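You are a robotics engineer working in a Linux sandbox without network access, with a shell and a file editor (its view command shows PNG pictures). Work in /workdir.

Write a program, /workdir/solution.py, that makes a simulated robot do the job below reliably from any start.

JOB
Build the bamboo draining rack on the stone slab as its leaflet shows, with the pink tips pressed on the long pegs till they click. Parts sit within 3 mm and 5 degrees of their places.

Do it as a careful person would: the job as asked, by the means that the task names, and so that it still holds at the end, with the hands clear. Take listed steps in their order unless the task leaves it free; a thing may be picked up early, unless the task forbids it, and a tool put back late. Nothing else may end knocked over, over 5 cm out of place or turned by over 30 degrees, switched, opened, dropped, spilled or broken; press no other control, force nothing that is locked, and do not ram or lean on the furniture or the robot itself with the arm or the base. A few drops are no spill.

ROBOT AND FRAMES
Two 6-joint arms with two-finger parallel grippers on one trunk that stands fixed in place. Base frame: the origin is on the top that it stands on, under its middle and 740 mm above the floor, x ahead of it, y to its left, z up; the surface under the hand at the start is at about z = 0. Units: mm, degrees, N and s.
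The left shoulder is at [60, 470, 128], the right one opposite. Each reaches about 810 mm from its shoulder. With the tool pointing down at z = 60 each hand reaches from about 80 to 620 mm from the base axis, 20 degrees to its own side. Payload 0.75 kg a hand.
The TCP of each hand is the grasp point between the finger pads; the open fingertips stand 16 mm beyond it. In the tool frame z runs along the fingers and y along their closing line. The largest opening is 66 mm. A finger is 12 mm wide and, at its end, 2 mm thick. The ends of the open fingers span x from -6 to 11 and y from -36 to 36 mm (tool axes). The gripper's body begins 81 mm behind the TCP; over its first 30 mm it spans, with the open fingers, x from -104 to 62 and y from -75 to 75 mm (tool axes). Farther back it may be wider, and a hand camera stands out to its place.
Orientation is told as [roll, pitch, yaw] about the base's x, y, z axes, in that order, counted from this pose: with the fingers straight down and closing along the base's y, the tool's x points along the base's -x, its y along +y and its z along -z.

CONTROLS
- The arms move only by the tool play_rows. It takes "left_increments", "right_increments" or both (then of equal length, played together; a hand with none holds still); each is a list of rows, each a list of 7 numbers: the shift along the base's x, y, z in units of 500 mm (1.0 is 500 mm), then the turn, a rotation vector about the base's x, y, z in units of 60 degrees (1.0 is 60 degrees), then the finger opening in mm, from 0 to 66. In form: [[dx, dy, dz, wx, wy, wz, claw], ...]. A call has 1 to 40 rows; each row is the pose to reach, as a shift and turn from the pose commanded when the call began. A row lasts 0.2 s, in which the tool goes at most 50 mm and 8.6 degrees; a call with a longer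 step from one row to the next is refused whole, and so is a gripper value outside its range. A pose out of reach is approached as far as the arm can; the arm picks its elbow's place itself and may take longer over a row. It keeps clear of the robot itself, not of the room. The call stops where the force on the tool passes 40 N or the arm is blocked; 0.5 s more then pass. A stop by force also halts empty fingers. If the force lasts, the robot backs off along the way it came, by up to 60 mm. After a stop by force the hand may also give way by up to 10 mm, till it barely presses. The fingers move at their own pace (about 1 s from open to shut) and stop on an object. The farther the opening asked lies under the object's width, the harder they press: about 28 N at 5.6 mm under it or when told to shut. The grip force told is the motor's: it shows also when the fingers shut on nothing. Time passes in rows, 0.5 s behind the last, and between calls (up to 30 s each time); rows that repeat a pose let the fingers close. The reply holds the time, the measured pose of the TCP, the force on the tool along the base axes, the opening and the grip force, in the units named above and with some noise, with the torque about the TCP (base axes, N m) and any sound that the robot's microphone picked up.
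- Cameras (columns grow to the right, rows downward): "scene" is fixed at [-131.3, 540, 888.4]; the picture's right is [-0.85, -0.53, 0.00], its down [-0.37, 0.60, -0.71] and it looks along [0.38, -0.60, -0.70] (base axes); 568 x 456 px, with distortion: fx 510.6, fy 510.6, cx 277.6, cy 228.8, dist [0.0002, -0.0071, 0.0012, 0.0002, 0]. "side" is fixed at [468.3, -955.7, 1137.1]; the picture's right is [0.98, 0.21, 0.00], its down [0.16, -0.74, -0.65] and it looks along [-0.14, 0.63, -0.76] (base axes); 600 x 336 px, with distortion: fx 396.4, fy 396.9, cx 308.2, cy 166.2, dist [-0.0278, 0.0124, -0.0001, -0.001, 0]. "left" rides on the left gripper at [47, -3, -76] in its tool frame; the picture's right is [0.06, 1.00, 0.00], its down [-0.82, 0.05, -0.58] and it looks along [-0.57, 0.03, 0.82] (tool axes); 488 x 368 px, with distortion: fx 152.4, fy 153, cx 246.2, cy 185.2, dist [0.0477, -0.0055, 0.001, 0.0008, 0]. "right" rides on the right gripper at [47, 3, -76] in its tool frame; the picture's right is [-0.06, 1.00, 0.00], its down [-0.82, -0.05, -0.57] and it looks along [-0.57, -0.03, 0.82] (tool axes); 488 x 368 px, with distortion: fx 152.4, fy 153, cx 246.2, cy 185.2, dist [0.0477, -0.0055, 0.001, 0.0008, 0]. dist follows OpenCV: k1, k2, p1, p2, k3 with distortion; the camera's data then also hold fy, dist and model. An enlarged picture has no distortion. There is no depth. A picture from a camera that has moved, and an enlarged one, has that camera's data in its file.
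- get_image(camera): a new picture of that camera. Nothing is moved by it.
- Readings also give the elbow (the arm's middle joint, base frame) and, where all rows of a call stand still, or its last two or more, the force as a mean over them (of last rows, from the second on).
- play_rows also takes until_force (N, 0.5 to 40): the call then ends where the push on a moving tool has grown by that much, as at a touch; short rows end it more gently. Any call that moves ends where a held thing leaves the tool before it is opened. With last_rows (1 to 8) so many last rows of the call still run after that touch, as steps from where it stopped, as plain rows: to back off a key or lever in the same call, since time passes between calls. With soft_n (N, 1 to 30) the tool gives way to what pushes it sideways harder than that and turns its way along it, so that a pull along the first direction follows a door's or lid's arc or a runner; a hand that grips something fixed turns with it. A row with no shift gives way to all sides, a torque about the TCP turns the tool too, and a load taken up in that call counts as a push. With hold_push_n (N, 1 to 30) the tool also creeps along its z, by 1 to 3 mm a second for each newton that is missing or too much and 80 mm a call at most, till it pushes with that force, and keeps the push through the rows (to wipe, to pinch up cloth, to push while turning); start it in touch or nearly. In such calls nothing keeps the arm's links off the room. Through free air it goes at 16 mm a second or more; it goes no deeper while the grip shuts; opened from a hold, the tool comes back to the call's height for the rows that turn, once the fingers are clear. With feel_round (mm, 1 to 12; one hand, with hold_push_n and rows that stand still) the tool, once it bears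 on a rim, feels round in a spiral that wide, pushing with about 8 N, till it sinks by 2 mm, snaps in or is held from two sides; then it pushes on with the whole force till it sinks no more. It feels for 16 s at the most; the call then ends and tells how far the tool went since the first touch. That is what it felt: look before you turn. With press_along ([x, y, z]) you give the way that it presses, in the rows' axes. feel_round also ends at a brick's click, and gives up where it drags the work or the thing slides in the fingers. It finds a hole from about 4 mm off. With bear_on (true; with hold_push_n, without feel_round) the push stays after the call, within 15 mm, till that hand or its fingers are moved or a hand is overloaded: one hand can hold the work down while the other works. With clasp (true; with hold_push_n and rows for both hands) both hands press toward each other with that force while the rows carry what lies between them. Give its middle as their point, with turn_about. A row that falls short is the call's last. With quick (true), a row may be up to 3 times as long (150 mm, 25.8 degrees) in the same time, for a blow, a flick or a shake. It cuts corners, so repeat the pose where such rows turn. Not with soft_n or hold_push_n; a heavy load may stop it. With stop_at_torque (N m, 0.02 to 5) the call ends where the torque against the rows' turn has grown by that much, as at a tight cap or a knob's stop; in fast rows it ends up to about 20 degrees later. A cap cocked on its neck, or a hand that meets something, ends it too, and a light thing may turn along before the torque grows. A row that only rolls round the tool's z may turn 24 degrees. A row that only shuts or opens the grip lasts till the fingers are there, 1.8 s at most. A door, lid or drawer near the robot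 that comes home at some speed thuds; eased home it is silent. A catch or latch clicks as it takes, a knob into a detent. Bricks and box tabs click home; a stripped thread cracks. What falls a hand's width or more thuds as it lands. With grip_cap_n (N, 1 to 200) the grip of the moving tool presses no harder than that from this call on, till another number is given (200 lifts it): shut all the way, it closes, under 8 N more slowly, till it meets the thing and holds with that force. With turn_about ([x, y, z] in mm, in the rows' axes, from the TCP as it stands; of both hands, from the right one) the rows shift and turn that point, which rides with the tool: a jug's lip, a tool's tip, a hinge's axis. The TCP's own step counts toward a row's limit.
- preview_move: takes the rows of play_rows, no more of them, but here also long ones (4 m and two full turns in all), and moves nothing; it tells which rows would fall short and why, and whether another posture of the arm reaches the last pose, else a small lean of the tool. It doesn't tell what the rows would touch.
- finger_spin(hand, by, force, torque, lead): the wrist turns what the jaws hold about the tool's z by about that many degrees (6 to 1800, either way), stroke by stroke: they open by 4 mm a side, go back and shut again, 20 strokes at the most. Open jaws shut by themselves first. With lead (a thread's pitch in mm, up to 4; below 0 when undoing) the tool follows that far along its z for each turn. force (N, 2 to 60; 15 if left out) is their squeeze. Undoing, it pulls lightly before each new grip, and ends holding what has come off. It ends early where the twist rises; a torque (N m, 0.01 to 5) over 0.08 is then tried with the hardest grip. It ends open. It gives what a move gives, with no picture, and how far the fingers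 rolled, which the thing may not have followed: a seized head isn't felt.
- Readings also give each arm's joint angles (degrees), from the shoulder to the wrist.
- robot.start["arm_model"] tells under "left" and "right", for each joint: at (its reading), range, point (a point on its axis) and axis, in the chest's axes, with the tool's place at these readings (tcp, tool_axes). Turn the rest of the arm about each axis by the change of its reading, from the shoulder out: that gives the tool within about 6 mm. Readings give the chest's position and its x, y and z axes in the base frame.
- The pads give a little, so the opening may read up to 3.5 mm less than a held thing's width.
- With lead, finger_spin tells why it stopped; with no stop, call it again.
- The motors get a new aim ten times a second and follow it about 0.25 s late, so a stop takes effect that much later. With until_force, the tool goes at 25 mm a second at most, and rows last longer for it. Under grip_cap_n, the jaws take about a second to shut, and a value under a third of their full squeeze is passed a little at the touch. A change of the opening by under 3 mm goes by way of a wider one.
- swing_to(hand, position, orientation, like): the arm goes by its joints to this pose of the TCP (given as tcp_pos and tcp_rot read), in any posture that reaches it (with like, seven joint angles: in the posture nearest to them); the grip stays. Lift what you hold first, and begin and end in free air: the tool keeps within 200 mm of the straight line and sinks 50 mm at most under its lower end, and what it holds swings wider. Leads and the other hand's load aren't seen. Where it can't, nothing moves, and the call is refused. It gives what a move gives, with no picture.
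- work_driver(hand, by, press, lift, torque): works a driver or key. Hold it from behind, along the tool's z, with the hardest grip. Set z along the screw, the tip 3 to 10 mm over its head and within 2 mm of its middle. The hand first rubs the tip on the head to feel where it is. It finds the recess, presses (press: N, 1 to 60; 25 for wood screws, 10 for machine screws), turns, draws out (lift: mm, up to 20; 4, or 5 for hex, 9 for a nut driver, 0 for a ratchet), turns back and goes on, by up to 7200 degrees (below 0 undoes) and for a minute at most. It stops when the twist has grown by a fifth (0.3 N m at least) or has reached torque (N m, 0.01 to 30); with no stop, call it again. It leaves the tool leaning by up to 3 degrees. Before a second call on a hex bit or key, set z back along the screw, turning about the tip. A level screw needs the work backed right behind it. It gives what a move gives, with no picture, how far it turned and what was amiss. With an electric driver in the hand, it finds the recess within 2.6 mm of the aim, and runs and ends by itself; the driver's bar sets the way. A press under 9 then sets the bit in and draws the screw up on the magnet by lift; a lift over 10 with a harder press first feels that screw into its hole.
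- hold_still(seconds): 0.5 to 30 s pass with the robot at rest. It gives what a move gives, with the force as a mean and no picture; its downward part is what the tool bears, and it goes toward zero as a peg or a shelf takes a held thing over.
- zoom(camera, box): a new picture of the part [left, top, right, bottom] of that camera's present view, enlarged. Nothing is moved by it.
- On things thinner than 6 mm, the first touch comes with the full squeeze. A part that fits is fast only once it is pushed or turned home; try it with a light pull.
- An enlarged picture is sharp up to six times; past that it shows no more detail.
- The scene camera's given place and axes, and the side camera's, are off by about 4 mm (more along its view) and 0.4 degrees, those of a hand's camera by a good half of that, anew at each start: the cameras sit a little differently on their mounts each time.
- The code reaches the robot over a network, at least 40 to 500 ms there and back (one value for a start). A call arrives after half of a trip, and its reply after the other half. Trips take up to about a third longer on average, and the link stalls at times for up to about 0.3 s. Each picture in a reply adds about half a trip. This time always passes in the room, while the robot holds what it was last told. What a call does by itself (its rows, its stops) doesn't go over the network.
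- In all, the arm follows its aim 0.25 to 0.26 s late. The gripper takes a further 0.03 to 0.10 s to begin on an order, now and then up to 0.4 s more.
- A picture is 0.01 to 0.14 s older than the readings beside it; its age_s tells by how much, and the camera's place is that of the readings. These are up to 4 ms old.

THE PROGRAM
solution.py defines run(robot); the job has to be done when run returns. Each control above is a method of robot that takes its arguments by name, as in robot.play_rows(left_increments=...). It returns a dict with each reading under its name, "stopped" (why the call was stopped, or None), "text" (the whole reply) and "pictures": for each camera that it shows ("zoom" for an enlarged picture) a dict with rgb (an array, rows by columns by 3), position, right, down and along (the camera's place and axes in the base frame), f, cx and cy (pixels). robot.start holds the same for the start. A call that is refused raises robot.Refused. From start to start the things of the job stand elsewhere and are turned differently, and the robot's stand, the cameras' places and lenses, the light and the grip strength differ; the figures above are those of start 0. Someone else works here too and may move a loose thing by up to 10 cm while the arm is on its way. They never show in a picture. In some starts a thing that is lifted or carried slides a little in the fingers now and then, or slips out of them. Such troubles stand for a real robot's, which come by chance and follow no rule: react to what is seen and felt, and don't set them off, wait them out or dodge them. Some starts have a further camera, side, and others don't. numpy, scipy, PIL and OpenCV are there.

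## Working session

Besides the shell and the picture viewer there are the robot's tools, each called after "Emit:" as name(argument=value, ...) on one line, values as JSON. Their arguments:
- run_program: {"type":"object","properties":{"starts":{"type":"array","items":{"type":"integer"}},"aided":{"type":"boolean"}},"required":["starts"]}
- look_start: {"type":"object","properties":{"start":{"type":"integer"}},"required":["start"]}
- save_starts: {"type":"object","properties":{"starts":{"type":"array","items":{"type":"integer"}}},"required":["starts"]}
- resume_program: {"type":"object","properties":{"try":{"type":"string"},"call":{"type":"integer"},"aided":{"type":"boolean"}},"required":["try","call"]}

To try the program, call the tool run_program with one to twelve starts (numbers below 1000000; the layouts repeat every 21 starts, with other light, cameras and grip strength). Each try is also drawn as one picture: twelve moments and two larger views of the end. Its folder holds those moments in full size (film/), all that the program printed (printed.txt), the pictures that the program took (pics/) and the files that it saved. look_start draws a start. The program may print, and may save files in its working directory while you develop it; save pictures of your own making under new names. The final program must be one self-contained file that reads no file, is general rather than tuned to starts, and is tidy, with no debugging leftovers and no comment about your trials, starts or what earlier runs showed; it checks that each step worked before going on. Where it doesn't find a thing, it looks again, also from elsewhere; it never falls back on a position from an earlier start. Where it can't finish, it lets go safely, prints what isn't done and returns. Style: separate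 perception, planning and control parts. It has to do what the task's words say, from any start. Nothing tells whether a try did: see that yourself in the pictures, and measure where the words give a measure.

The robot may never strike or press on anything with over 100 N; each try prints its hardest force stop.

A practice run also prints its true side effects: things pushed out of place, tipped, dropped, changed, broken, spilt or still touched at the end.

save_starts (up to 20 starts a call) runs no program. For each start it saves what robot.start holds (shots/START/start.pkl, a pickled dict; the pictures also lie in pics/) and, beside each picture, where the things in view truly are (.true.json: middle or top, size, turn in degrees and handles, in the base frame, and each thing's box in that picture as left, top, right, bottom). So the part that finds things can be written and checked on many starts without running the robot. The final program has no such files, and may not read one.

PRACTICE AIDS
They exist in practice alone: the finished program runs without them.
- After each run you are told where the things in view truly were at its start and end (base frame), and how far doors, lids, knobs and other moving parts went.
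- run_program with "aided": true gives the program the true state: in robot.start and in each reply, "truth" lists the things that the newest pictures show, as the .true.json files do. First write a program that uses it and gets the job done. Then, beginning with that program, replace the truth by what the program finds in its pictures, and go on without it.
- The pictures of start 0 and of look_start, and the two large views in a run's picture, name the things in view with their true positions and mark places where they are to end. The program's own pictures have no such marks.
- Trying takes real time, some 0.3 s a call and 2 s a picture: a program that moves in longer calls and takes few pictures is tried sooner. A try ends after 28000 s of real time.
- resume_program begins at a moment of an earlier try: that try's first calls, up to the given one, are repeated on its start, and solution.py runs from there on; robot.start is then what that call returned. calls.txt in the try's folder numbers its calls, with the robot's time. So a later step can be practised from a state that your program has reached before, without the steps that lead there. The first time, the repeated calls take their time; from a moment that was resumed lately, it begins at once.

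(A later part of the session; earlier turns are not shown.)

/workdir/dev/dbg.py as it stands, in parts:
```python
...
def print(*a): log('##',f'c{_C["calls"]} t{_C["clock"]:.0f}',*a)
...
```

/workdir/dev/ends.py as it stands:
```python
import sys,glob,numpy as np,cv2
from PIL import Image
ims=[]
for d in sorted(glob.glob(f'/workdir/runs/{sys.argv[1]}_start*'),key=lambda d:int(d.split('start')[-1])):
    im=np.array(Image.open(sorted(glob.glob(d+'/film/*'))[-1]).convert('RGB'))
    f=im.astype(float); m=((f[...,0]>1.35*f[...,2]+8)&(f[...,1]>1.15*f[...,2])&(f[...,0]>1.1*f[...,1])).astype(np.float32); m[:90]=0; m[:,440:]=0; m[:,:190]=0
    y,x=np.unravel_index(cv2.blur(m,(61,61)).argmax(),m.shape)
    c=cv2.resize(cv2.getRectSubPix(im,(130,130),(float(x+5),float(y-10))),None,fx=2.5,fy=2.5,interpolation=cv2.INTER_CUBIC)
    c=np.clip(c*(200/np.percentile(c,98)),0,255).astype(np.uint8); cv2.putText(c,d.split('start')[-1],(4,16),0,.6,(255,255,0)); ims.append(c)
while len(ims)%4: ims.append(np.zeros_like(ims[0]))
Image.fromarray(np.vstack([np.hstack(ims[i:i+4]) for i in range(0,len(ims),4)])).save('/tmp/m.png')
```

Emit:
run_program(starts=[129,130,131,132,133,134,135,136,137,138,139,140], aided=false)

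```text
start 129: the program ran to its end; ended at 1324 s after 691 calls; force stops 0; side effects: none; picture: runs/050_start129/film.png
truly, at the start (base frame, mm): drip slab middle [141.0, -187.0, 11.0], turned -165.0 degrees; notched rail middle [387.0, -14.0, 19.0], turned -92.0 degrees; notched rail middle [482.0, -127.0, 19.0], turned -91.0 degrees; cross bar middle [231.0, 112.0, 10.0], turned -177.0 degrees; cross bar middle [274.0, 168.0, 10.0], turned -3.0 degrees; cross bar middle [331.0, 45.0, 10.0], turned -1.0 degrees; cross bar middle [141.0, 38.0, 10.0], turned 165.0 degrees; long peg middle [319.0, -347.0, 69.0], turned -92.0 degrees; long peg middle [360.0, -348.0, 69.0], turned -92.0 degrees; long peg middle [401.0, -350.0, 69.0], turned -92.0 degrees; long peg middle [442.0, -351.0, 69.0], turned -92.0 degrees; short peg middle [317.0, -391.0, 46.0], turned -92.0 degrees; short peg middle [358.0, -392.0, 46.0], turned -92.0 degrees; short peg middle [399.0, -394.0, 46.0], turned -92.0 degrees; short peg middle [440.0, -395.0, 46.0], turned -92.0 degrees; cup plate middle [460.0, 130.0, 7.0], turned 5.0 degrees
truly, at the end (base frame, mm): drip slab middle [141.0, -187.0, 11.0], turned -165.0 degrees; notched rail middle [128.0, -139.0, 33.0], turned -165.0 degrees; notched rail middle [154.0, -236.0, 33.0], turned -165.0 degrees; cross bar middle [184.0, -175.0, 34.0], turned -165.0 degrees; cross bar middle [141.0, -188.0, 34.0], turned -165.0 degrees; cross bar middle [227.0, -164.0, 34.0], turned -165.0 degrees; cross bar middle [271.0, -152.0, 34.0], turned -165.0 degrees; long peg middle [241.0, -212.0, 83.0], turned -93.0 degrees; long peg middle [284.0, -200.0, 83.0], turned -15.0 degrees; long peg middle [258.0, -104.0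, 83.0], turned -60.0 degrees; long peg middle [214.0, -116.0, 83.0], turned -29.0 degrees; short peg middle [171.0, -127.0, 60.0], turned -86.0 degrees; short peg middle [197.0, -224.0, 60.0], turned -87.0 degrees; short peg middle [154.0, -236.0, 60.0], turned -73.0 degrees; short peg middle [127.0, -139.0, 60.0], turned -74.0 degrees; cup plate middle [49.0, -213.0, 45.0], turned 15.0 degrees
setback: the bar isn't where it was
the rack is built

start 130: the program ran to its end; ended at 1290 s after 691 calls; force stops 0; side effects: none; picture: runs/050_start130/film.png
truly, at the start (base frame, mm): drip slab middle [308.0, -130.0, 11.0], turned -88.0 degrees; notched rail middle [428.0, -170.0, 19.0], turned -88.0 degrees; notched rail middle [476.0, -169.0, 19.0], turned -89.0 degrees; cross bar middle [241.0, 198.0, 10.0], turned 141.0 degrees; cross bar middle [148.0, 114.0, 10.0], turned 180.0 degrees; cross bar middle [337.0, 124.0, 10.0], turned 3.0 degrees; cross bar middle [393.0, 130.0, 10.0], turned -5.0 degrees; long peg middle [205.0, -333.0, 69.0], turned -107.0 degrees; long peg middle [244.0, -345.0, 69.0], turned -107.0 degrees; long peg middle [283.0, -357.0, 69.0], turned -107.0 degrees; long peg middle [322.0, -369.0, 69.0], turned -107.0 degrees; short peg middle [192.0, -375.0, 46.0], turned -107.0 degrees; short peg middle [231.0, -387.0, 46.0], turned -107.0 degrees; short peg middle [270.0, -399.0, 46.0], turned -107.0 degrees; short peg middle [309.0, -411.0, 46.0], turned -107.0 degrees; cup plate middle [464.0, 151.0, 7.0], turned -1.0 degrees
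truly, at the end (base frame, mm): drip slab middle [308.0, -130.0, 11.0], turned -88.0 degrees; notched rail middle [357.0, -128.0, 33.0], turned -87.0 degrees; notched rail middle [258.0, -133.0, 33.0], turned -87.0 degrees; cross bar middle [303.0, -41.0, 34.0], turned -87.0 degrees; cross bar middle [308.0, -130.0, 34.0], turned 93.0 degrees; cross bar middle [305.0, -86.0, 34.0], turned 93.0 degrees; cross bar middle [301.0, 4.0, 34.0], turned 92.0 degrees; long peg middle [351.0, 6.0, 83.0], turned -37.0 degrees; long peg middle [353.0, -39.0, 83.0], turned -28.0 degrees; long peg middle [251.0, 2.0, 83.0], turned -40.0 degrees; long peg middle [253.0, -43.0, 83.0], turned -45.0 degrees; short peg middle [257.0, -133.0, 60.0], turned -57.0 degrees; short peg middle [357.0, -128.0, 60.0], turned -11.0 degrees; short peg middle [256.0, -88.0, 60.0], turned 5.0 degrees; short peg middle [355.0, -84.0, 60.0], turned 3.0 degrees; cup plate middle [311.0, -226.0, 45.0], turned -88.0 degrees
the rack is built

start 131: the program ran to its end; ended at 1398 s after 685 calls; force stops 0; side effects: none; picture: runs/050_start131/film.png
truly, at the start (base frame, mm): drip slab middle [300.0, -135.0, 11.0], turned -90.0 degrees; notched rail middle [418.0, -199.0, 19.0], turned -89.0 degrees; notched rail middle [484.0, -171.0, 19.0], turned -86.0 degrees; cross bar middle [216.0, 148.0, 10.0], turned -18.0 degrees; cross bar middle [282.0, 131.0, 10.0], turned -176.0 degrees; cross bar middle [52.0, 158.0, 10.0], turned 18.0 degrees; cross bar middle [358.0, 114.0, 10.0], turned 2.0 degrees; long peg middle [248.0, -360.0, 69.0], turned -91.0 degrees; long peg middle [289.0, -361.0, 69.0], turned -91.0 degrees; long peg middle [330.0, -362.0, 69.0],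 turned -91.0 degrees; long peg middle [371.0, -363.0, 69.0], turned -91.0 degrees; short peg middle [247.0, -404.0, 46.0], turned -91.0 degrees; short peg middle [288.0, -405.0, 46.0], turned -91.0 degrees; short peg middle [329.0, -406.0, 46.0], turned -91.0 degrees; short peg middle [370.0, -407.0, 46.0], turned -91.0 degrees; cup plate middle [457.0, 86.0, 7.0], turned -13.0 degrees
truly, at the end (base frame, mm): drip slab middle [300.0, -135.0, 11.0], turned -90.0 degrees; notched rail middle [250.0, -135.0, 33.0], turned -90.0 degrees; notched rail middle [350.0, -135.0, 33.0], turned -90.0 degrees; cross bar middle [300.0, -135.0, 34.0], turned 90.0 degrees; cross bar middle [300.0, -45.0, 34.0], turned -90.0 degrees; cross bar middle [300.0, -90.0, 34.0], turned 90.0 degrees; cross bar middle [300.0, 0.0, 34.0], turned 90.0 degrees; long peg middle [350.0, 0.0, 83.0], turned -44.0 degrees; long peg middle [250.0, 0.0, 83.0], turned -29.0 degrees; long peg middle [350.0, -45.0, 83.0], turned -42.0 degrees; long peg middle [250.0, -45.0, 83.0], turned -14.0 degrees; short peg middle [350.0, -90.0, 60.0], turned -13.0 degrees; short peg middle [250.0, -90.0, 60.0], turned -13.0 degrees; short peg middle [250.0, -135.0, 60.0], turned -30.0 degrees; short peg middle [350.0, -135.0, 60.0], turned -14.0 degrees; cup plate middle [300.0, -231.0, 45.0], turned -90.0 degrees
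setback: the plate isn't where it was
the rack is built

start 132: the program ran to its end; ended at 1297 s after 704 calls; force stops 0; side effects: none; picture: runs/050_start132/film.png
truly, at the start (base frame, mm): drip slab middle [300.0, -135.0, 11.0], turned -90.0 degrees; notched rail middle [411.0, -127.0, 19.0], turned -92.0 degrees; notched rail middle [480.0, -137.0, 19.0], turned -91.0 degrees; cross bar middle [113.0, 191.0, 10.0], turned 46.0 degrees; cross bar middle [316.0, 134.0, 10.0], turned 25.0 degrees; cross bar middle [124.0, -16.0, 10.0], turned 46.0 degrees; cross bar middle [473.0, 112.0, 10.0], turned 88.0 degrees; long peg middle [275.0, -354.0, 69.0], turned -102.0 degrees; long peg middle [315.0, -363.0, 69.0], turned -102.0 degrees; long peg middle [355.0, -372.0, 69.0], turned -102.0 degrees; long peg middle [395.0, -381.0, 69.0], turned -102.0 degrees; short peg middle [265.0, -397.0, 46.0], turned -102.0 degrees; short peg middle [305.0, -406.0, 46.0], turned -102.0 degrees; short peg middle [345.0, -415.0, 46.0], turned -102.0 degrees; short peg middle [385.0, -424.0, 46.0], turned -102.0 degrees; cup plate middle [536.0, 194.0, 7.0], turned 84.0 degrees
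truly, at the end (base frame, mm): drip slab middle [300.0, -135.0, 11.0], turned -90.0 degrees; notched rail middle [350.0, -135.0, 33.0], turned -90.0 degrees; notched rail middle [250.0, -135.0, 33.0], turned -90.0 degrees; cross bar middle [300.0, 0.0, 34.0], turned 90.0 degrees; cross bar middle [300.0, -45.0, 34.0], turned 90.0 degrees; cross bar middle [300.0, -135.0, 34.0], turned -90.0 degrees; cross bar middle [300.0, -90.0, 34.0], turned 90.0 degrees; long peg middle [350.0, 0.0, 83.0], turned -41.0 degrees; long peg middle [250.0, 0.0, 83.0], turned -30.0 degrees; long peg middle [350.0, -45.0, 83.0], turned -29.0 degrees; long peg middle [250.0, -45.0, 83.0], turned -32.0 degrees; short peg middle [350.0, -90.0, 60.0], turned -13.0 degrees; short peg middle [250.0, -90.0, 60.0], turned -13.0 degrees; short peg middle [250.0, -135.0, 60.0], turned -29.0 degrees; short peg middle [350.0, -135.0, 60.0], turned -12.0 degrees; cup plate middle [300.0, -231.0, 45.0], turned -90.0 degrees
setback: the left arm doesn't get to its aim
the rack is built

start 133: the program ran to its end; ended at 1239 s after 685 calls; force stops 0; side effects: none; picture: runs/050_start133/film.png
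truly, at the start (base frame, mm): drip slab middle [300.0, -135.0, 11.0], turned -90.0 degrees; notched rail middle [430.0, -138.0, 19.0], turned -86.0 degrees; notched rail middle [490.0, -118.0, 19.0], turned -92.0 degrees; cross bar middle [133.0, -68.0, 10.0], turned 136.0 degrees; cross bar middle [114.0, 103.0, 10.0], turned -19.0 degrees; cross bar middle [410.0, 91.0, 10.0], turned -88.0 degrees; cross bar middle [261.0, 165.0, 10.0], turned 150.0 degrees; long peg middle [260.0, -383.0, 69.0], turned -67.0 degrees; long peg middle [298.0, -367.0, 69.0], turned -67.0 degrees; long peg middle [336.0, -352.0, 69.0], turned -67.0 degrees; long peg middle [373.0, -336.0, 69.0], turned -67.0 degrees; short peg middle [277.0, -424.0, 46.0], turned -67.0 degrees; short peg middle [315.0, -408.0, 46.0], turned -67.0 degrees; short peg middle [353.0, -392.0, 46.0], turned -67.0 degrees; short peg middle [390.0, -376.0, 46.0], turned -67.0 degrees; cup plate middle [514.0, 194.0, 7.0], turned 93.0 degrees
truly, at the end (base frame, mm): drip slab middle [300.0, -135.0, 11.0], turned -90.0 degrees; notched rail middle [350.0, -135.0, 33.0], turned -90.0 degrees; notched rail middle [250.0, -135.0, 33.0], turned -90.0 degrees; cross bar middle [300.0, -135.0, 34.0], turned 90.0 degrees; cross bar middle [300.0, -90.0, 34.0], turned -90.0 degrees; cross bar middle [300.0, -45.0, 34.0], turned -90.0 degrees; cross bar middle [300.0, 0.0, 34.0], turned 90.0 degrees; long peg middle [350.0, 0.0, 83.0], turned -33.0 degrees; long peg middle [350.0, -45.0, 83.0], turned -14.0 degrees; long peg middle [250.0, 0.0, 83.0], turned -32.0 degrees; long peg middle [250.0, -44.0, 83.0], turned -2.0 degrees; short peg middle [350.0, -90.0, 60.0], turned 12.0 degrees; short peg middle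 [250.0, -90.0, 60.0], turned 13.0 degrees; short peg middle [250.0, -135.0, 60.0], turned 1.0 degrees; short peg middle [350.0, -135.0, 60.0], turned 0.0 degrees; cup plate middle [300.0, -229.0, 45.0], turned 90.0 degrees
the rack is built

start 134: the program ran to its end; ended at 1375 s after 744 calls; force stops 0; side effects: none; picture: runs/050_start134/film.png
truly, at the start (base frame, mm): drip slab middle [271.0, -127.0, 11.0], turned -82.0 degrees; notched rail middle [419.0, -133.0, 19.0], turned -95.0 degrees; notched rail middle [477.0, -135.0, 19.0], turned -90.0 degrees; cross bar middle [136.0, 213.0, 10.0], turned -150.0 degrees; cross bar middle [238.0, 167.0, 10.0], turned 27.0 degrees; cross bar middle [341.0, 135.0, 10.0], turned -4.0 degrees; cross bar middle [446.0, 146.0, 10.0], turned -20.0 degrees; long peg middle [210.0, -340.0, 69.0], turned -86.0 degrees; long peg middle [251.0, -338.0, 69.0], turned -86.0 degrees; long peg middle [292.0, -335.0, 69.0], turned -86.0 degrees; long peg middle [333.0, -332.0, 69.0], turned -86.0 degrees; short peg middle [213.0, -384.0, 46.0], turned -86.0 degrees; short peg middle [254.0, -382.0, 46.0], turned -86.0 degrees; short peg middle [295.0, -379.0, 46.0], turned -86.0 degrees; short peg middle [336.0, -376.0, 46.0], turned -86.0 degrees; cup plate middle [579.0, 145.0, 7.0], turned -60.0 degrees
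truly, at the end (base frame, mm): drip slab middle [271.0, -127.0, 11.0], turned -82.0 degrees; notched rail middle [321.0, -120.0, 33.0], turned -82.0 degrees; notched rail middle [222.0, -134.0, 33.0], turned -82.0 degrees; cross bar middle [253.0, 7.0, 34.0], turned -82.0 degrees; cross bar middle [259.0, -38.0, 34.0], turned -82.0 degrees; cross bar middle [271.0, -127.0, 34.0], turned 98.0 degrees; cross bar middle [265.0, -83.0, 34.0], turned 98.0 degrees; long peg middle [303.0, 13.0, 83.0], turned -35.0 degrees; long peg middle [309.0, -31.0, 83.0], turned -21.0 degrees; long peg middle [209.0, -45.0, 83.0], turned -11.0 degrees; long peg middle [204.0, 0.0, 83.0], turned -23.0 degrees; short peg middle [315.0, -76.0, 60.0], turned 7.0 degrees; short peg middle [221.0, -134.0, 60.0], turned -97.0 degrees; short peg middle [321.0, -121.0, 60.0], turned -6.0 degrees; short peg middle [215.0, -89.0, 60.0], turned -6.0 degrees; cup plate middle [283.0, -222.0, 45.0], turned 98.0 degrees
setback: the left arm doesn't get to its aim
setback: no arm can bring a plate to its place
setback: no arm can bring a plate to its place
setback: no arm can bring a plate to its place
setback: the long peg doesn't go in
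setback: the long peg has slid in the fingers
the rack is built

start 135: the program ran to its end; ended at 1322 s after 680 calls; force stops 0; side effects: none; picture: runs/050_start135/film.png
truly, at the start (base frame, mm): drip slab middle [165.0, -107.0, 11.0], turned -86.0 degrees; notched rail middle [407.0, -180.0, 19.0], turned -79.0 degrees; notched rail middle [477.0, -135.0, 19.0], turned -90.0 degrees; cross bar middle [185.0, 219.0, 10.0], turned 159.0 degrees; cross bar middle [265.0, 206.0, 10.0], turned -169.0 degrees; cross bar middle [327.0, 103.0, 10.0], turned 0.0 degrees; cross bar middle [381.0, 128.0, 10.0], turned 15.0 degrees; long peg middle [162.0, -334.0, 69.0], turned -82.0 degrees; long peg middle [203.0, -329.0, 69.0], turned -82.0 degrees; long peg middle [243.0, -323.0, 69.0], turned -82.0 degrees; long peg middle [284.0, -317.0, 69.0], turned -82.0 degrees; short peg middle [168.0, -378.0, 46.0], turned -82.0 degrees; short peg middle [209.0, -372.0, 46.0], turned -82.0 degrees; short peg middle [249.0, -367.0, 46.0], turned -82.0 degrees; short peg middle [290.0, -361.0, 46.0], turned -82.0 degrees; cup plate middle [458.0, 149.0, 7.0], turned 1.0 degrees
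truly, at the end (base frame, mm): drip slab middle [165.0, -107.0, 11.0], turned -86.0 degrees; notched rail middle [215.0, -104.0, 33.0], turned -86.0 degrees; notched rail middle [115.0, -111.0, 33.0], turned -86.0 degrees; cross bar middle [156.0, 28.0, 34.0], turned -86.0 degrees; cross bar middle [162.0, -63.0, 34.0], turned 94.0 degrees; cross bar middle [165.0, -107.0, 34.0], turned 94.0 degrees; cross bar middle [159.0, -17.0, 34.0], turned 94.0 degrees; long peg middle [206.0, 31.0, 83.0], turned -25.0 degrees; long peg middle [109.0, -20.0, 83.0], turned 17.0 degrees; long peg middle [209.0, -14.0, 83.0], turned -28.0 degrees; long peg middle [106.0, 24.0, 83.0], turned -28.0 degrees; short peg middle [115.0, -111.0, 60.0], turned -27.0 degrees; short peg middle [215.0, -104.0, 60.0], turned -11.0 degrees; short peg middle [212.0, -59.0, 60.0], turned 4.0 degrees; short peg middle [112.0, -66.0, 60.0], turned -10.0 degrees; cup plate middle [171.0, -202.0, 45.0], turned -86.0 degrees
the rack is built

start 136: the program ran to its end; ended at 1307 s after 769 calls; force stops 0; side effects: none; picture: runs/050_start136/film.png
truly, at the start (base frame, mm): drip slab middle [299.0, -131.0, 11.0], turned -90.0 degrees; notched rail middle [412.0, -173.0, 19.0], turned -88.0 degrees; notched rail middle [466.0, -167.0, 19.0], turned -92.0 degrees; cross bar middle [111.0, 56.0, 10.0], turned 9.0 degrees; cross bar middle [178.0, 14.0, 10.0], turned -4.0 degrees; cross bar middle [318.0, 130.0, 10.0], turned -26.0 degrees; cross bar middle [183.0, 221.0, 10.0], turned -24.0 degrees; long peg middle [218.0, -362.0, 69.0], turned -77.0 degrees; long peg middle [258.0, -352.0, 69.0], turned -77.0 degrees; long peg middle [298.0, -343.0, 69.0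], turned -77.0 degrees; long peg middle [338.0, -334.0, 69.0], turned -77.0 degrees; short peg middle [228.0, -404.0, 46.0], turned -77.0 degrees; short peg middle [268.0, -395.0, 46.0], turned -77.0 degrees; short peg middle [308.0, -386.0, 46.0], turned -77.0 degrees; short peg middle [348.0, -376.0, 46.0], turned -77.0 degrees; cup plate middle [547.0, 237.0, 7.0], turned 174.0 degrees
truly, at the end (base frame, mm): drip slab middle [299.0, -131.0, 11.0], turned -90.0 degrees; notched rail middle [249.0, -130.0, 33.0], turned -90.0 degrees; notched rail middle [349.0, -131.0, 33.0], turned -90.0 degrees; cross bar middle [299.0, -86.0, 34.0], turned -90.0 degrees; cross bar middle [299.0, -131.0, 34.0], turned -90.0 degrees; cross bar middle [299.0, -41.0, 34.0], turned 90.0 degrees; cross bar middle [299.0, 4.0, 34.0], turned 90.0 degrees; long peg middle [349.0, 4.0, 83.0], turned -15.0 degrees; long peg middle [349.0, -41.0, 83.0], turned -30.0 degrees; long peg middle [249.0, 4.0, 83.0], turned -29.0 degrees; long peg middle [249.0, -40.0, 83.0], turned -28.0 degrees; short peg middle [349.0, -131.0, 60.0], turned -29.0 degrees; short peg middle [249.0, -85.0, 60.0], turned -59.0 degrees; short peg middle [349.0, -86.0, 60.0], turned -32.0 degrees; short peg middle [249.0, -130.0, 60.0], turned -15.0 degrees; cup plate middle [299.0, -225.0, 45.0], turned 90.0 degrees
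setback: no arm can bring a tip to its place
setback: no arm can bring a tip to its place
setback: no arm can bring a tip to its place
setback: no arm can bring a tip to its place
the rack is built

start 137: the program ran to its end; ended at 1201 s after 734 calls; force stops 0; side effects: none; picture: runs/050_start137/film.png
truly, at the start (base frame, mm): drip slab middle [306.0, -132.0, 11.0], turned -92.0 degrees; notched rail middle [436.0, -113.0, 19.0], turned -91.0 degrees; notched rail middle [477.0, -135.0, 19.0], turned -90.0 degrees; cross bar middle [176.0, 227.0, 10.0], turned 29.0 degrees; cross bar middle [331.0, 129.0, 10.0], turned 6.0 degrees; cross bar middle [121.0, -112.0, 10.0], turned 35.0 degrees; cross bar middle [280.0, 172.0, 10.0], turned 6.0 degrees; long peg middle [181.0, -355.0, 69.0], turned -85.0 degrees; long peg middle [221.0, -352.0, 69.0], turned -85.0 degrees; long peg middle [262.0, -348.0, 69.0], turned -85.0 degrees; long peg middle [303.0, -345.0, 69.0], turned -85.0 degrees; short peg middle [184.0, -399.0, 46.0], turned -85.0 degrees; short peg middle [225.0, -396.0, 46.0], turned -85.0 degrees; short peg middle [266.0, -392.0, 46.0], turned -85.0 degrees; short peg middle [307.0, -389.0, 46.0], turned -85.0 degrees; cup plate middle [451.0, 144.0, 7.0], turned 3.0 degrees
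truly, at the end (base frame, mm): drip slab middle [306.0, -132.0, 11.0], turned -92.0 degrees; notched rail middle [355.0, -134.0, 33.0], turned -92.0 degrees; notched rail middle [256.0, -130.0, 33.0], turned -92.0 degrees; cross bar middle [309.0, -42.0, 34.0], turned 88.0 degrees; cross bar middle [307.0, -88.0, 34.0], turned 88.0 degrees; cross bar middle [306.0, -132.0, 34.0], turned 88.0 degrees; cross bar middle [311.0, 3.0, 34.0], turned -92.0 degrees; long peg middle [361.0, 0.0, 83.0], turned -44.0 degrees; long peg middle [261.0, 5.0, 83.0], turned -29.0 degrees; long peg middle [359.0, -44.0, 83.0], turned -44.0 degrees; long peg middle [259.0, -40.0, 83.0], turned -14.0 degrees; short peg middle [255.0, -131.0, 60.0], turned -35.0 degrees; short peg middle [356.0, -134.0, 60.0], turned -17.0 degrees; short peg middle [357.0, -90.0, 60.0], turned -3.0 degrees; short peg middle [257.0, -86.0, 60.0], turned -16.0 degrees; cup plate middle [301.0, -227.0, 45.0], turned -92.0 degrees
setback: the right arm was stopped: stopped in row 11 (right hand): the held thing left the tool; the commanded pose is now the measured one
the rack is built

start 138: the program ran to its end; ended at 1204 s after 683 calls; force stops 0; side effects: none; picture: runs/050_start138/film.png
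truly, at the start (base frame, mm): drip slab middle [303.0, -134.0, 11.0], turned -86.0 degrees; notched rail middle [430.0, -157.0, 19.0], turned -92.0 degrees; notched rail middle [477.0, -135.0, 19.0], turned -90.0 degrees; cross bar middle [154.0, 184.0, 10.0], turned -136.0 degrees; cross bar middle [272.0, 120.0, 10.0], turned -168.0 degrees; cross bar middle [140.0, -132.0, 10.0], turned 164.0 degrees; cross bar middle [344.0, 135.0, 10.0], turned -2.0 degrees; long peg middle [235.0, -355.0, 69.0], turned -95.0 degrees; long peg middle [276.0, -359.0, 69.0], turned -95.0 degrees; long peg middle [317.0, -363.0, 69.0], turned -95.0 degrees; long peg middle [358.0, -366.0, 69.0], turned -95.0 degrees; short peg middle [231.0, -399.0, 46.0], turned -95.0 degrees; short peg middle [272.0, -403.0, 46.0], turned -95.0 degrees; short peg middle [313.0, -406.0, 46.0], turned -95.0 degrees; short peg middle [354.0, -410.0, 46.0], turned -95.0 degrees; cup plate middle [458.0, 125.0, 7.0], turned 3.0 degrees
truly, at the end (base frame, mm): drip slab middle [303.0, -134.0, 11.0], turned -86.0 degrees; notched rail middle [353.0, -130.0, 33.0], turned -86.0 degrees; notched rail middle [253.0, -138.0, 33.0], turned -86.0 degrees; cross bar middle [296.0, -44.0, 34.0], turned -86.0 degrees; cross bar middle [303.0, -134.0, 34.0], turned 94.0 degrees; cross bar middle [300.0, -89.0, 34.0], turned 94.0 degrees; cross bar middle [293.0, 1.0, 34.0], turned 94.0 degrees; long peg middle [343.0, 4.0, 83.0], turned -39.0 degrees; long peg middle [346.0, -40.0, 83.0], turned -24.0 degrees; long peg middle [246.0, -48.0, 83.0], turned -27.0 degrees; long peg middle [243.0, -3.0, 83.0], turned -27.0 degrees; short peg middle [350.0, -86.0, 60.0], turned -10.0 degrees; short peg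 middle [250.0, -93.0, 60.0], turned -10.0 degrees; short peg middle [253.0, -138.0, 60.0], turned -25.0 degrees; short peg middle [353.0, -130.0, 60.0], turned 5.0 degrees; cup plate middle [310.0, -229.0, 45.0], turned 94.0 degrees
setback: the plate isn't where it was
the rack is built

start 139: the program ran to its end; ended at 1209 s after 703 calls; force stops 0; side effects: none; picture: runs/050_start139/film.png
truly, at the start (base frame, mm): drip slab middle [310.0, -129.0, 11.0], turned -90.0 degrees; notched rail middle [430.0, -143.0, 19.0], turned -92.0 degrees; notched rail middle [494.0, -153.0, 19.0], turned -89.0 degrees; cross bar middle [137.0, 213.0, 10.0], turned -155.0 degrees; cross bar middle [259.0, 164.0, 10.0], turned 22.0 degrees; cross bar middle [104.0, 12.0, 10.0], turned -163.0 degrees; cross bar middle [401.0, 140.0, 10.0], turned 13.0 degrees; long peg middle [185.0, -324.0, 69.0], turned -104.0 degrees; long peg middle [225.0, -333.0, 69.0], turned -104.0 degrees; long peg middle [264.0, -343.0, 69.0], turned -104.0 degrees; long peg middle [304.0, -353.0, 69.0], turned -104.0 degrees; short peg middle [174.0, -367.0, 46.0], turned -104.0 degrees; short peg middle [214.0, -376.0, 46.0], turned -104.0 degrees; short peg middle [254.0, -386.0, 46.0], turned -104.0 degrees; short peg middle [294.0, -395.0, 46.0], turned -104.0 degrees; cup plate middle [522.0, 166.0, 7.0], turned -82.0 degrees
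truly, at the end (base frame, mm): drip slab middle [310.0, -129.0, 11.0], turned -90.0 degrees; notched rail middle [360.0, -129.0, 33.0], turned -90.0 degrees; notched rail middle [261.0, -129.0, 33.0], turned -90.0 degrees; cross bar middle [310.0, -39.0, 34.0], turned -90.0 degrees; cross bar middle [309.0, 6.0, 34.0], turned 90.0 degrees; cross bar middle [311.0, -129.0, 34.0], turned 90.0 degrees; cross bar middle [310.0, -84.0, 34.0], turned 90.0 degrees; long peg middle [359.0, 6.0, 83.0], turned -59.0 degrees; long peg middle [359.0, -39.0, 83.0], turned -28.0 degrees; long peg middle [260.0, 6.0, 83.0], turned -41.0 degrees; long peg middle [260.0, -39.0, 83.0], turned -45.0 degrees; short peg middle [260.0, -129.0, 60.0], turned -59.0 degrees; short peg middle [360.0, -129.0, 60.0], turned -14.0 degrees; short peg middle [360.0, -84.0, 60.0], turned 0.0 degrees; short peg middle [260.0, -84.0, 60.0], turned 1.0 degrees; cup plate middle [311.0, -224.0, 45.0], turned 90.0 degrees
setback: the bar isn't where it was
the rack is built

start 140: the program ran to its end; ended at 1217 s after 683 calls; force stops 0; side effects: none; picture: runs/050_start140/film.png
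truly, at the start (base frame, mm): drip slab middle [315.0, -140.0, 11.0], turned -90.0 degrees; notched rail middle [437.0, -126.0, 19.0], turned -89.0 degrees; notched rail middle [490.0, -112.0, 19.0], turned -88.0 degrees; cross bar middle [235.0, 142.0, 10.0], turned 0.0 degrees; cross bar middle [336.0, 127.0, 10.0], turned 6.0 degrees; cross bar middle [155.0, 59.0, 10.0], turned -160.0 degrees; cross bar middle [412.0, 123.0, 10.0], turned -1.0 degrees; long peg middle [273.0, -359.0, 69.0], turned -118.0 degrees; long peg middle [310.0, -378.0, 69.0], turned -118.0 degrees; long peg middle [346.0, -397.0, 69.0], turned -118.0 degrees; long peg middle [382.0, -416.0, 69.0], turned -118.0 degrees; short peg middle [253.0, -398.0, 46.0], turned -118.0 degrees; short peg middle [289.0, -417.0, 46.0], turned -118.0 degrees; short peg middle [326.0, -436.0, 46.0], turned -118.0 degrees; short peg middle [362.0, -455.0, 46.0], turned -118.0 degrees; cup plate middle [522.0, 161.0, 7.0], turned -118.0 degrees
truly, at the end (base frame, mm): drip slab middle [315.0, -140.0, 11.0], turned -90.0 degrees; notched rail middle [365.0, -139.0, 33.0], turned -90.0 degrees; notched rail middle [265.0, -140.0, 33.0], turned -90.0 degrees; cross bar middle [315.0, -140.0, 34.0], turned 90.0 degrees; cross bar middle [315.0, -50.0, 34.0], turned 91.0 degrees; cross bar middle [315.0, -94.0, 34.0], turned -90.0 degrees; cross bar middle [314.0, -5.0, 34.0], turned -90.0 degrees; long peg middle [364.0, -5.0, 83.0], turned -43.0 degrees; long peg middle [364.0, -49.0, 83.0], turned -43.0 degrees; long peg middle [264.0, -5.0, 83.0], turned -40.0 degrees; long peg middle [264.0, -50.0, 83.0], turned -30.0 degrees; short peg middle [265.0, -95.0, 60.0], turned -11.0 degrees; short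 peg middle [364.0, -94.0, 60.0], turned -14.0 degrees; short peg middle [365.0, -139.0, 60.0], turned 179.0 degrees; short peg middle [265.0, -140.0, 60.0], turned -59.0 degrees; cup plate middle [315.0, -235.0, 45.0], turned 90.0 degrees
setback: the plate has slid in the fingers
the rack is built
```

```bash
cd /workdir; cat > /tmp/meas.py <<'EOF'
import numpy as np
# slab x y yaw | rails (x y yaw)x2 | bars (x y yaw)x4 | long (x y)x4 | short (x y)x4 | plate x y yaw
D={129:"141 -187 -165|128 -139 -165 154 -236 -165|184 -175 -165 141 -188 -165 227 -164 -165 271 -152 -165|241 -212 284 -200 258 -104 214 -116|171 -127 197 -224 154 -236 127 -139|49 -213 15",
130:"308 -130 -88|357 -128 -87 258 -133 -87|303 -41 -87 308 -130 93 305 -86 93 301 4 92|351 6 353 -39 251 2 253 -43|257 -133 357 -128 256 -88 355 -84|311 -226 -88",
131:"300 -135 -90|250 -135 -90 350 -135 -90|300 -135 90 300 -45 -90 300 -90 90 300 0 90|350 0 250 0 350 -45 250 -45|350 -90 250 -90 250 -135 350 -135|300 -231 -90",
132:"300 -135 -90|350 -135 -90 250 -135 -90|300 0 90 300 -45 90 300 -135 -90 300 -90 90|350 0 250 0 350 -45 250 -45|350 -90 250 -90 250 -135 350 -135|300 -231 -90",
133:"300 -135 -90|350 -135 -90 250 -135 -90|300 -135 90 300 -90 -90 300 -45 -90 300 0 90|350 0 350 -45 250 0 250 -44|350 -90 250 -90 250 -135 350 -135|300 -229 90",
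134:"271 -127 -82|321 -120 -82 222 -134 -82|253 7 -82 259 -38 -82 271 -127 98 265 -83 98|303 13 309 -31 209 -45 204 0|315 -76 221 -134 321 -121 215 -89|283 -222 98",
135:"165 -107 -86|215 -104 -86 115 -111 -86|156 28 -86 162 -63 94 165 -107 94 159 -17 94|206 31 109 -20 209 -14 106 24|115 -111 215 -104 212 -59 112 -66|171 -202 -86",
136:"299 -131 -90|249 -130 -90 349 -131 -90|299 -86 -90 299 -131 -90 299 -41 90 299 4 90|349 4 349 -41 249 4 249 -40|349 -131 249 -85 349 -86 249 -130|299 -225 90",
137:"306 -132 -92|355 -134 -92 256 -130 -92|309 -42 88 307 -88 88 306 -132 88 311 3 -92|361 0 261 5 359 -44 259 -40|255 -131 356 -134 357 -90 257 -86|301 -227 -92",
138:"303 -134 -86|353 -130 -86 253 -138 -86|296 -44 -86 303 -134 94 300 -89 94 293 1 94|343 4 346 -40 246 -48 243 -3|350 -86 250 -93 253 -138 353 -130|310 -229 94",
139:"310 -129 -90|360 -129 -90 261 -129 -90|310 -39 -90 309 6 90 311 -129 90 310 -84 90|359 6 359 -39 260 6 260 -39|260 -129 360 -129 360 -84 260 -84|311 -224 90",
140:"315 -140 -90|365 -139 -90 265 -140 -90|315 -140 90 315 -50 91 315 -94 -90 314 -5 -90|364 -5 364 -49 264 -5 264 -50|265 -95 364 -94 365 -139 265 -140|315 -235 90"}
S=[[(0,50),(0,-50)],[(x,0) for x in(-135,-90,-45,0)],[(x,y) for x in(-135,-90) for y in(50,-50)],[(x,y) for x in(-45,0) for y in(50,-50)],[(95,0)]]
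for k,s in D.items():
    g=[np.array(x.split(),float) for x in s.split('|')]; c,a=g[0][:2],np.radians(g[0][2]); R=np.array([[np.cos(a),-np.sin(a)],[np.sin(a),np.cos(a)]]); d=[];t=[]
    for j,(v,seats,n) in enumerate(zip(g[1:],S,(3,3,2,2,3))):
        v=v.reshape(-1,n); p=(v[:,:2]-c)@R
        d+=list(np.linalg.norm(p[:,None]-np.array(seats),axis=2).min(0))
        if n==3: m=360 if j==0 else 180; t+=list(abs((v[:,2]-g[0][2]+m/2)%m-m/2))
    print(k,'worst %.1f mm %.0f deg'%(max(d),max(t)),end=' | ')
EOF
python3 /tmp/meas.py; python3 dev/ends.py 050
```

```text
129 worst 1.4 mm 0 deg | 130 worst 2.6 mm 1 deg | 131 worst 1.0 mm 0 deg | 132 worst 1.0 mm 0 deg | 133 worst 1.0 mm 0 deg | 134 worst 1.5 mm 0 deg | 135 worst 0.9 mm 0 deg | 136 worst 1.0 mm 0 deg | 137 worst 1.7 mm 0 deg | 138 worst 0.9 mm 0 deg | 139 worst 1.0 mm 0 deg | 140 worst 1.4 mm 1 deg | 
```

View /tmp/m.png

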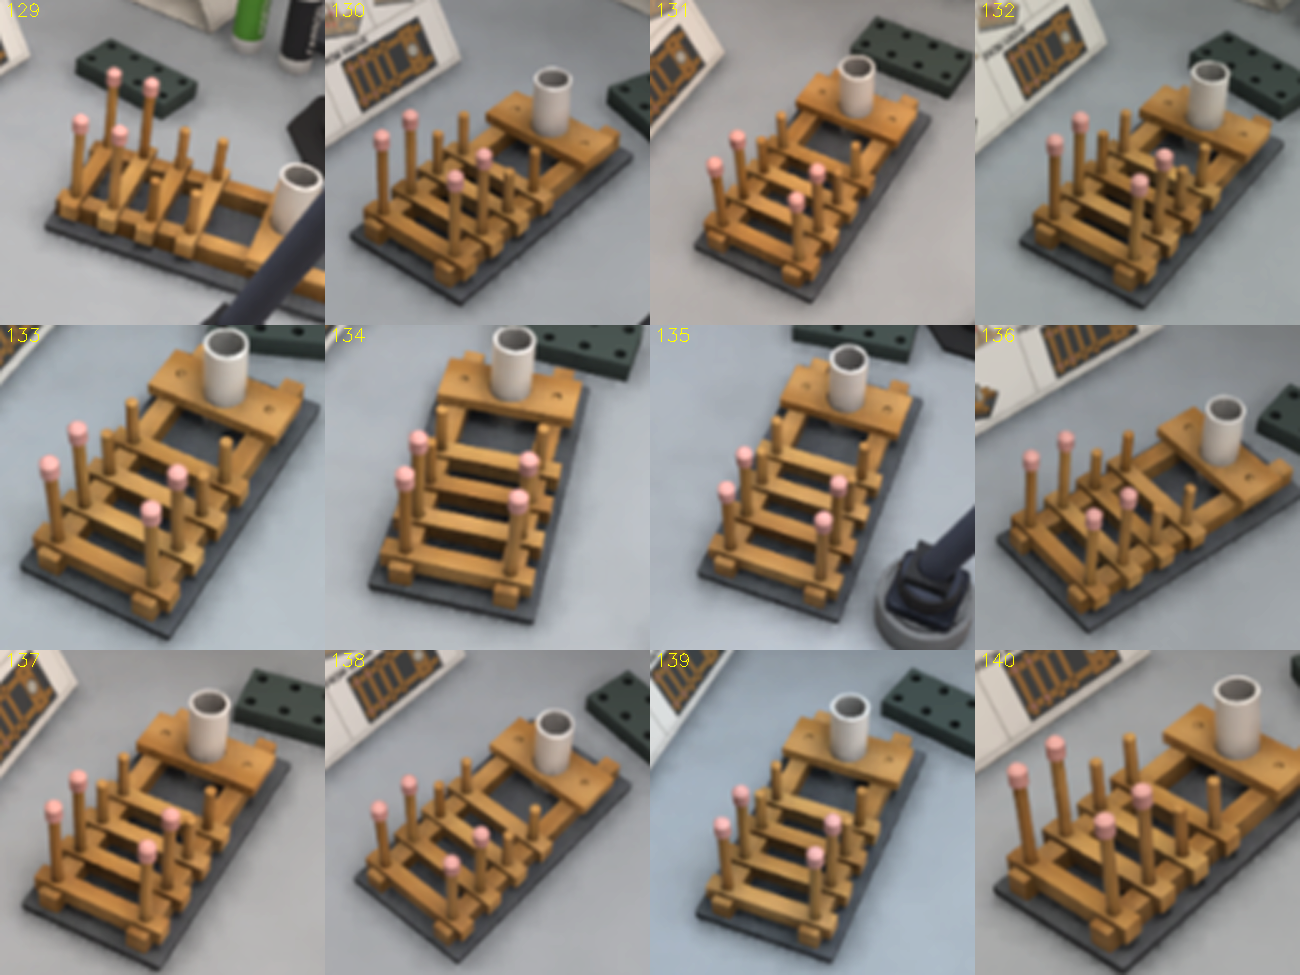

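```bash
cd /workdir && cmp solution.py dev/sol_050.py && echo same && python3 -m py_compile solution.py && wc -l solution.py && grep -nE "open\(|pickle|imwrite|imread|truth" solution.py | head
```

```text
same
2774 solution.py
```

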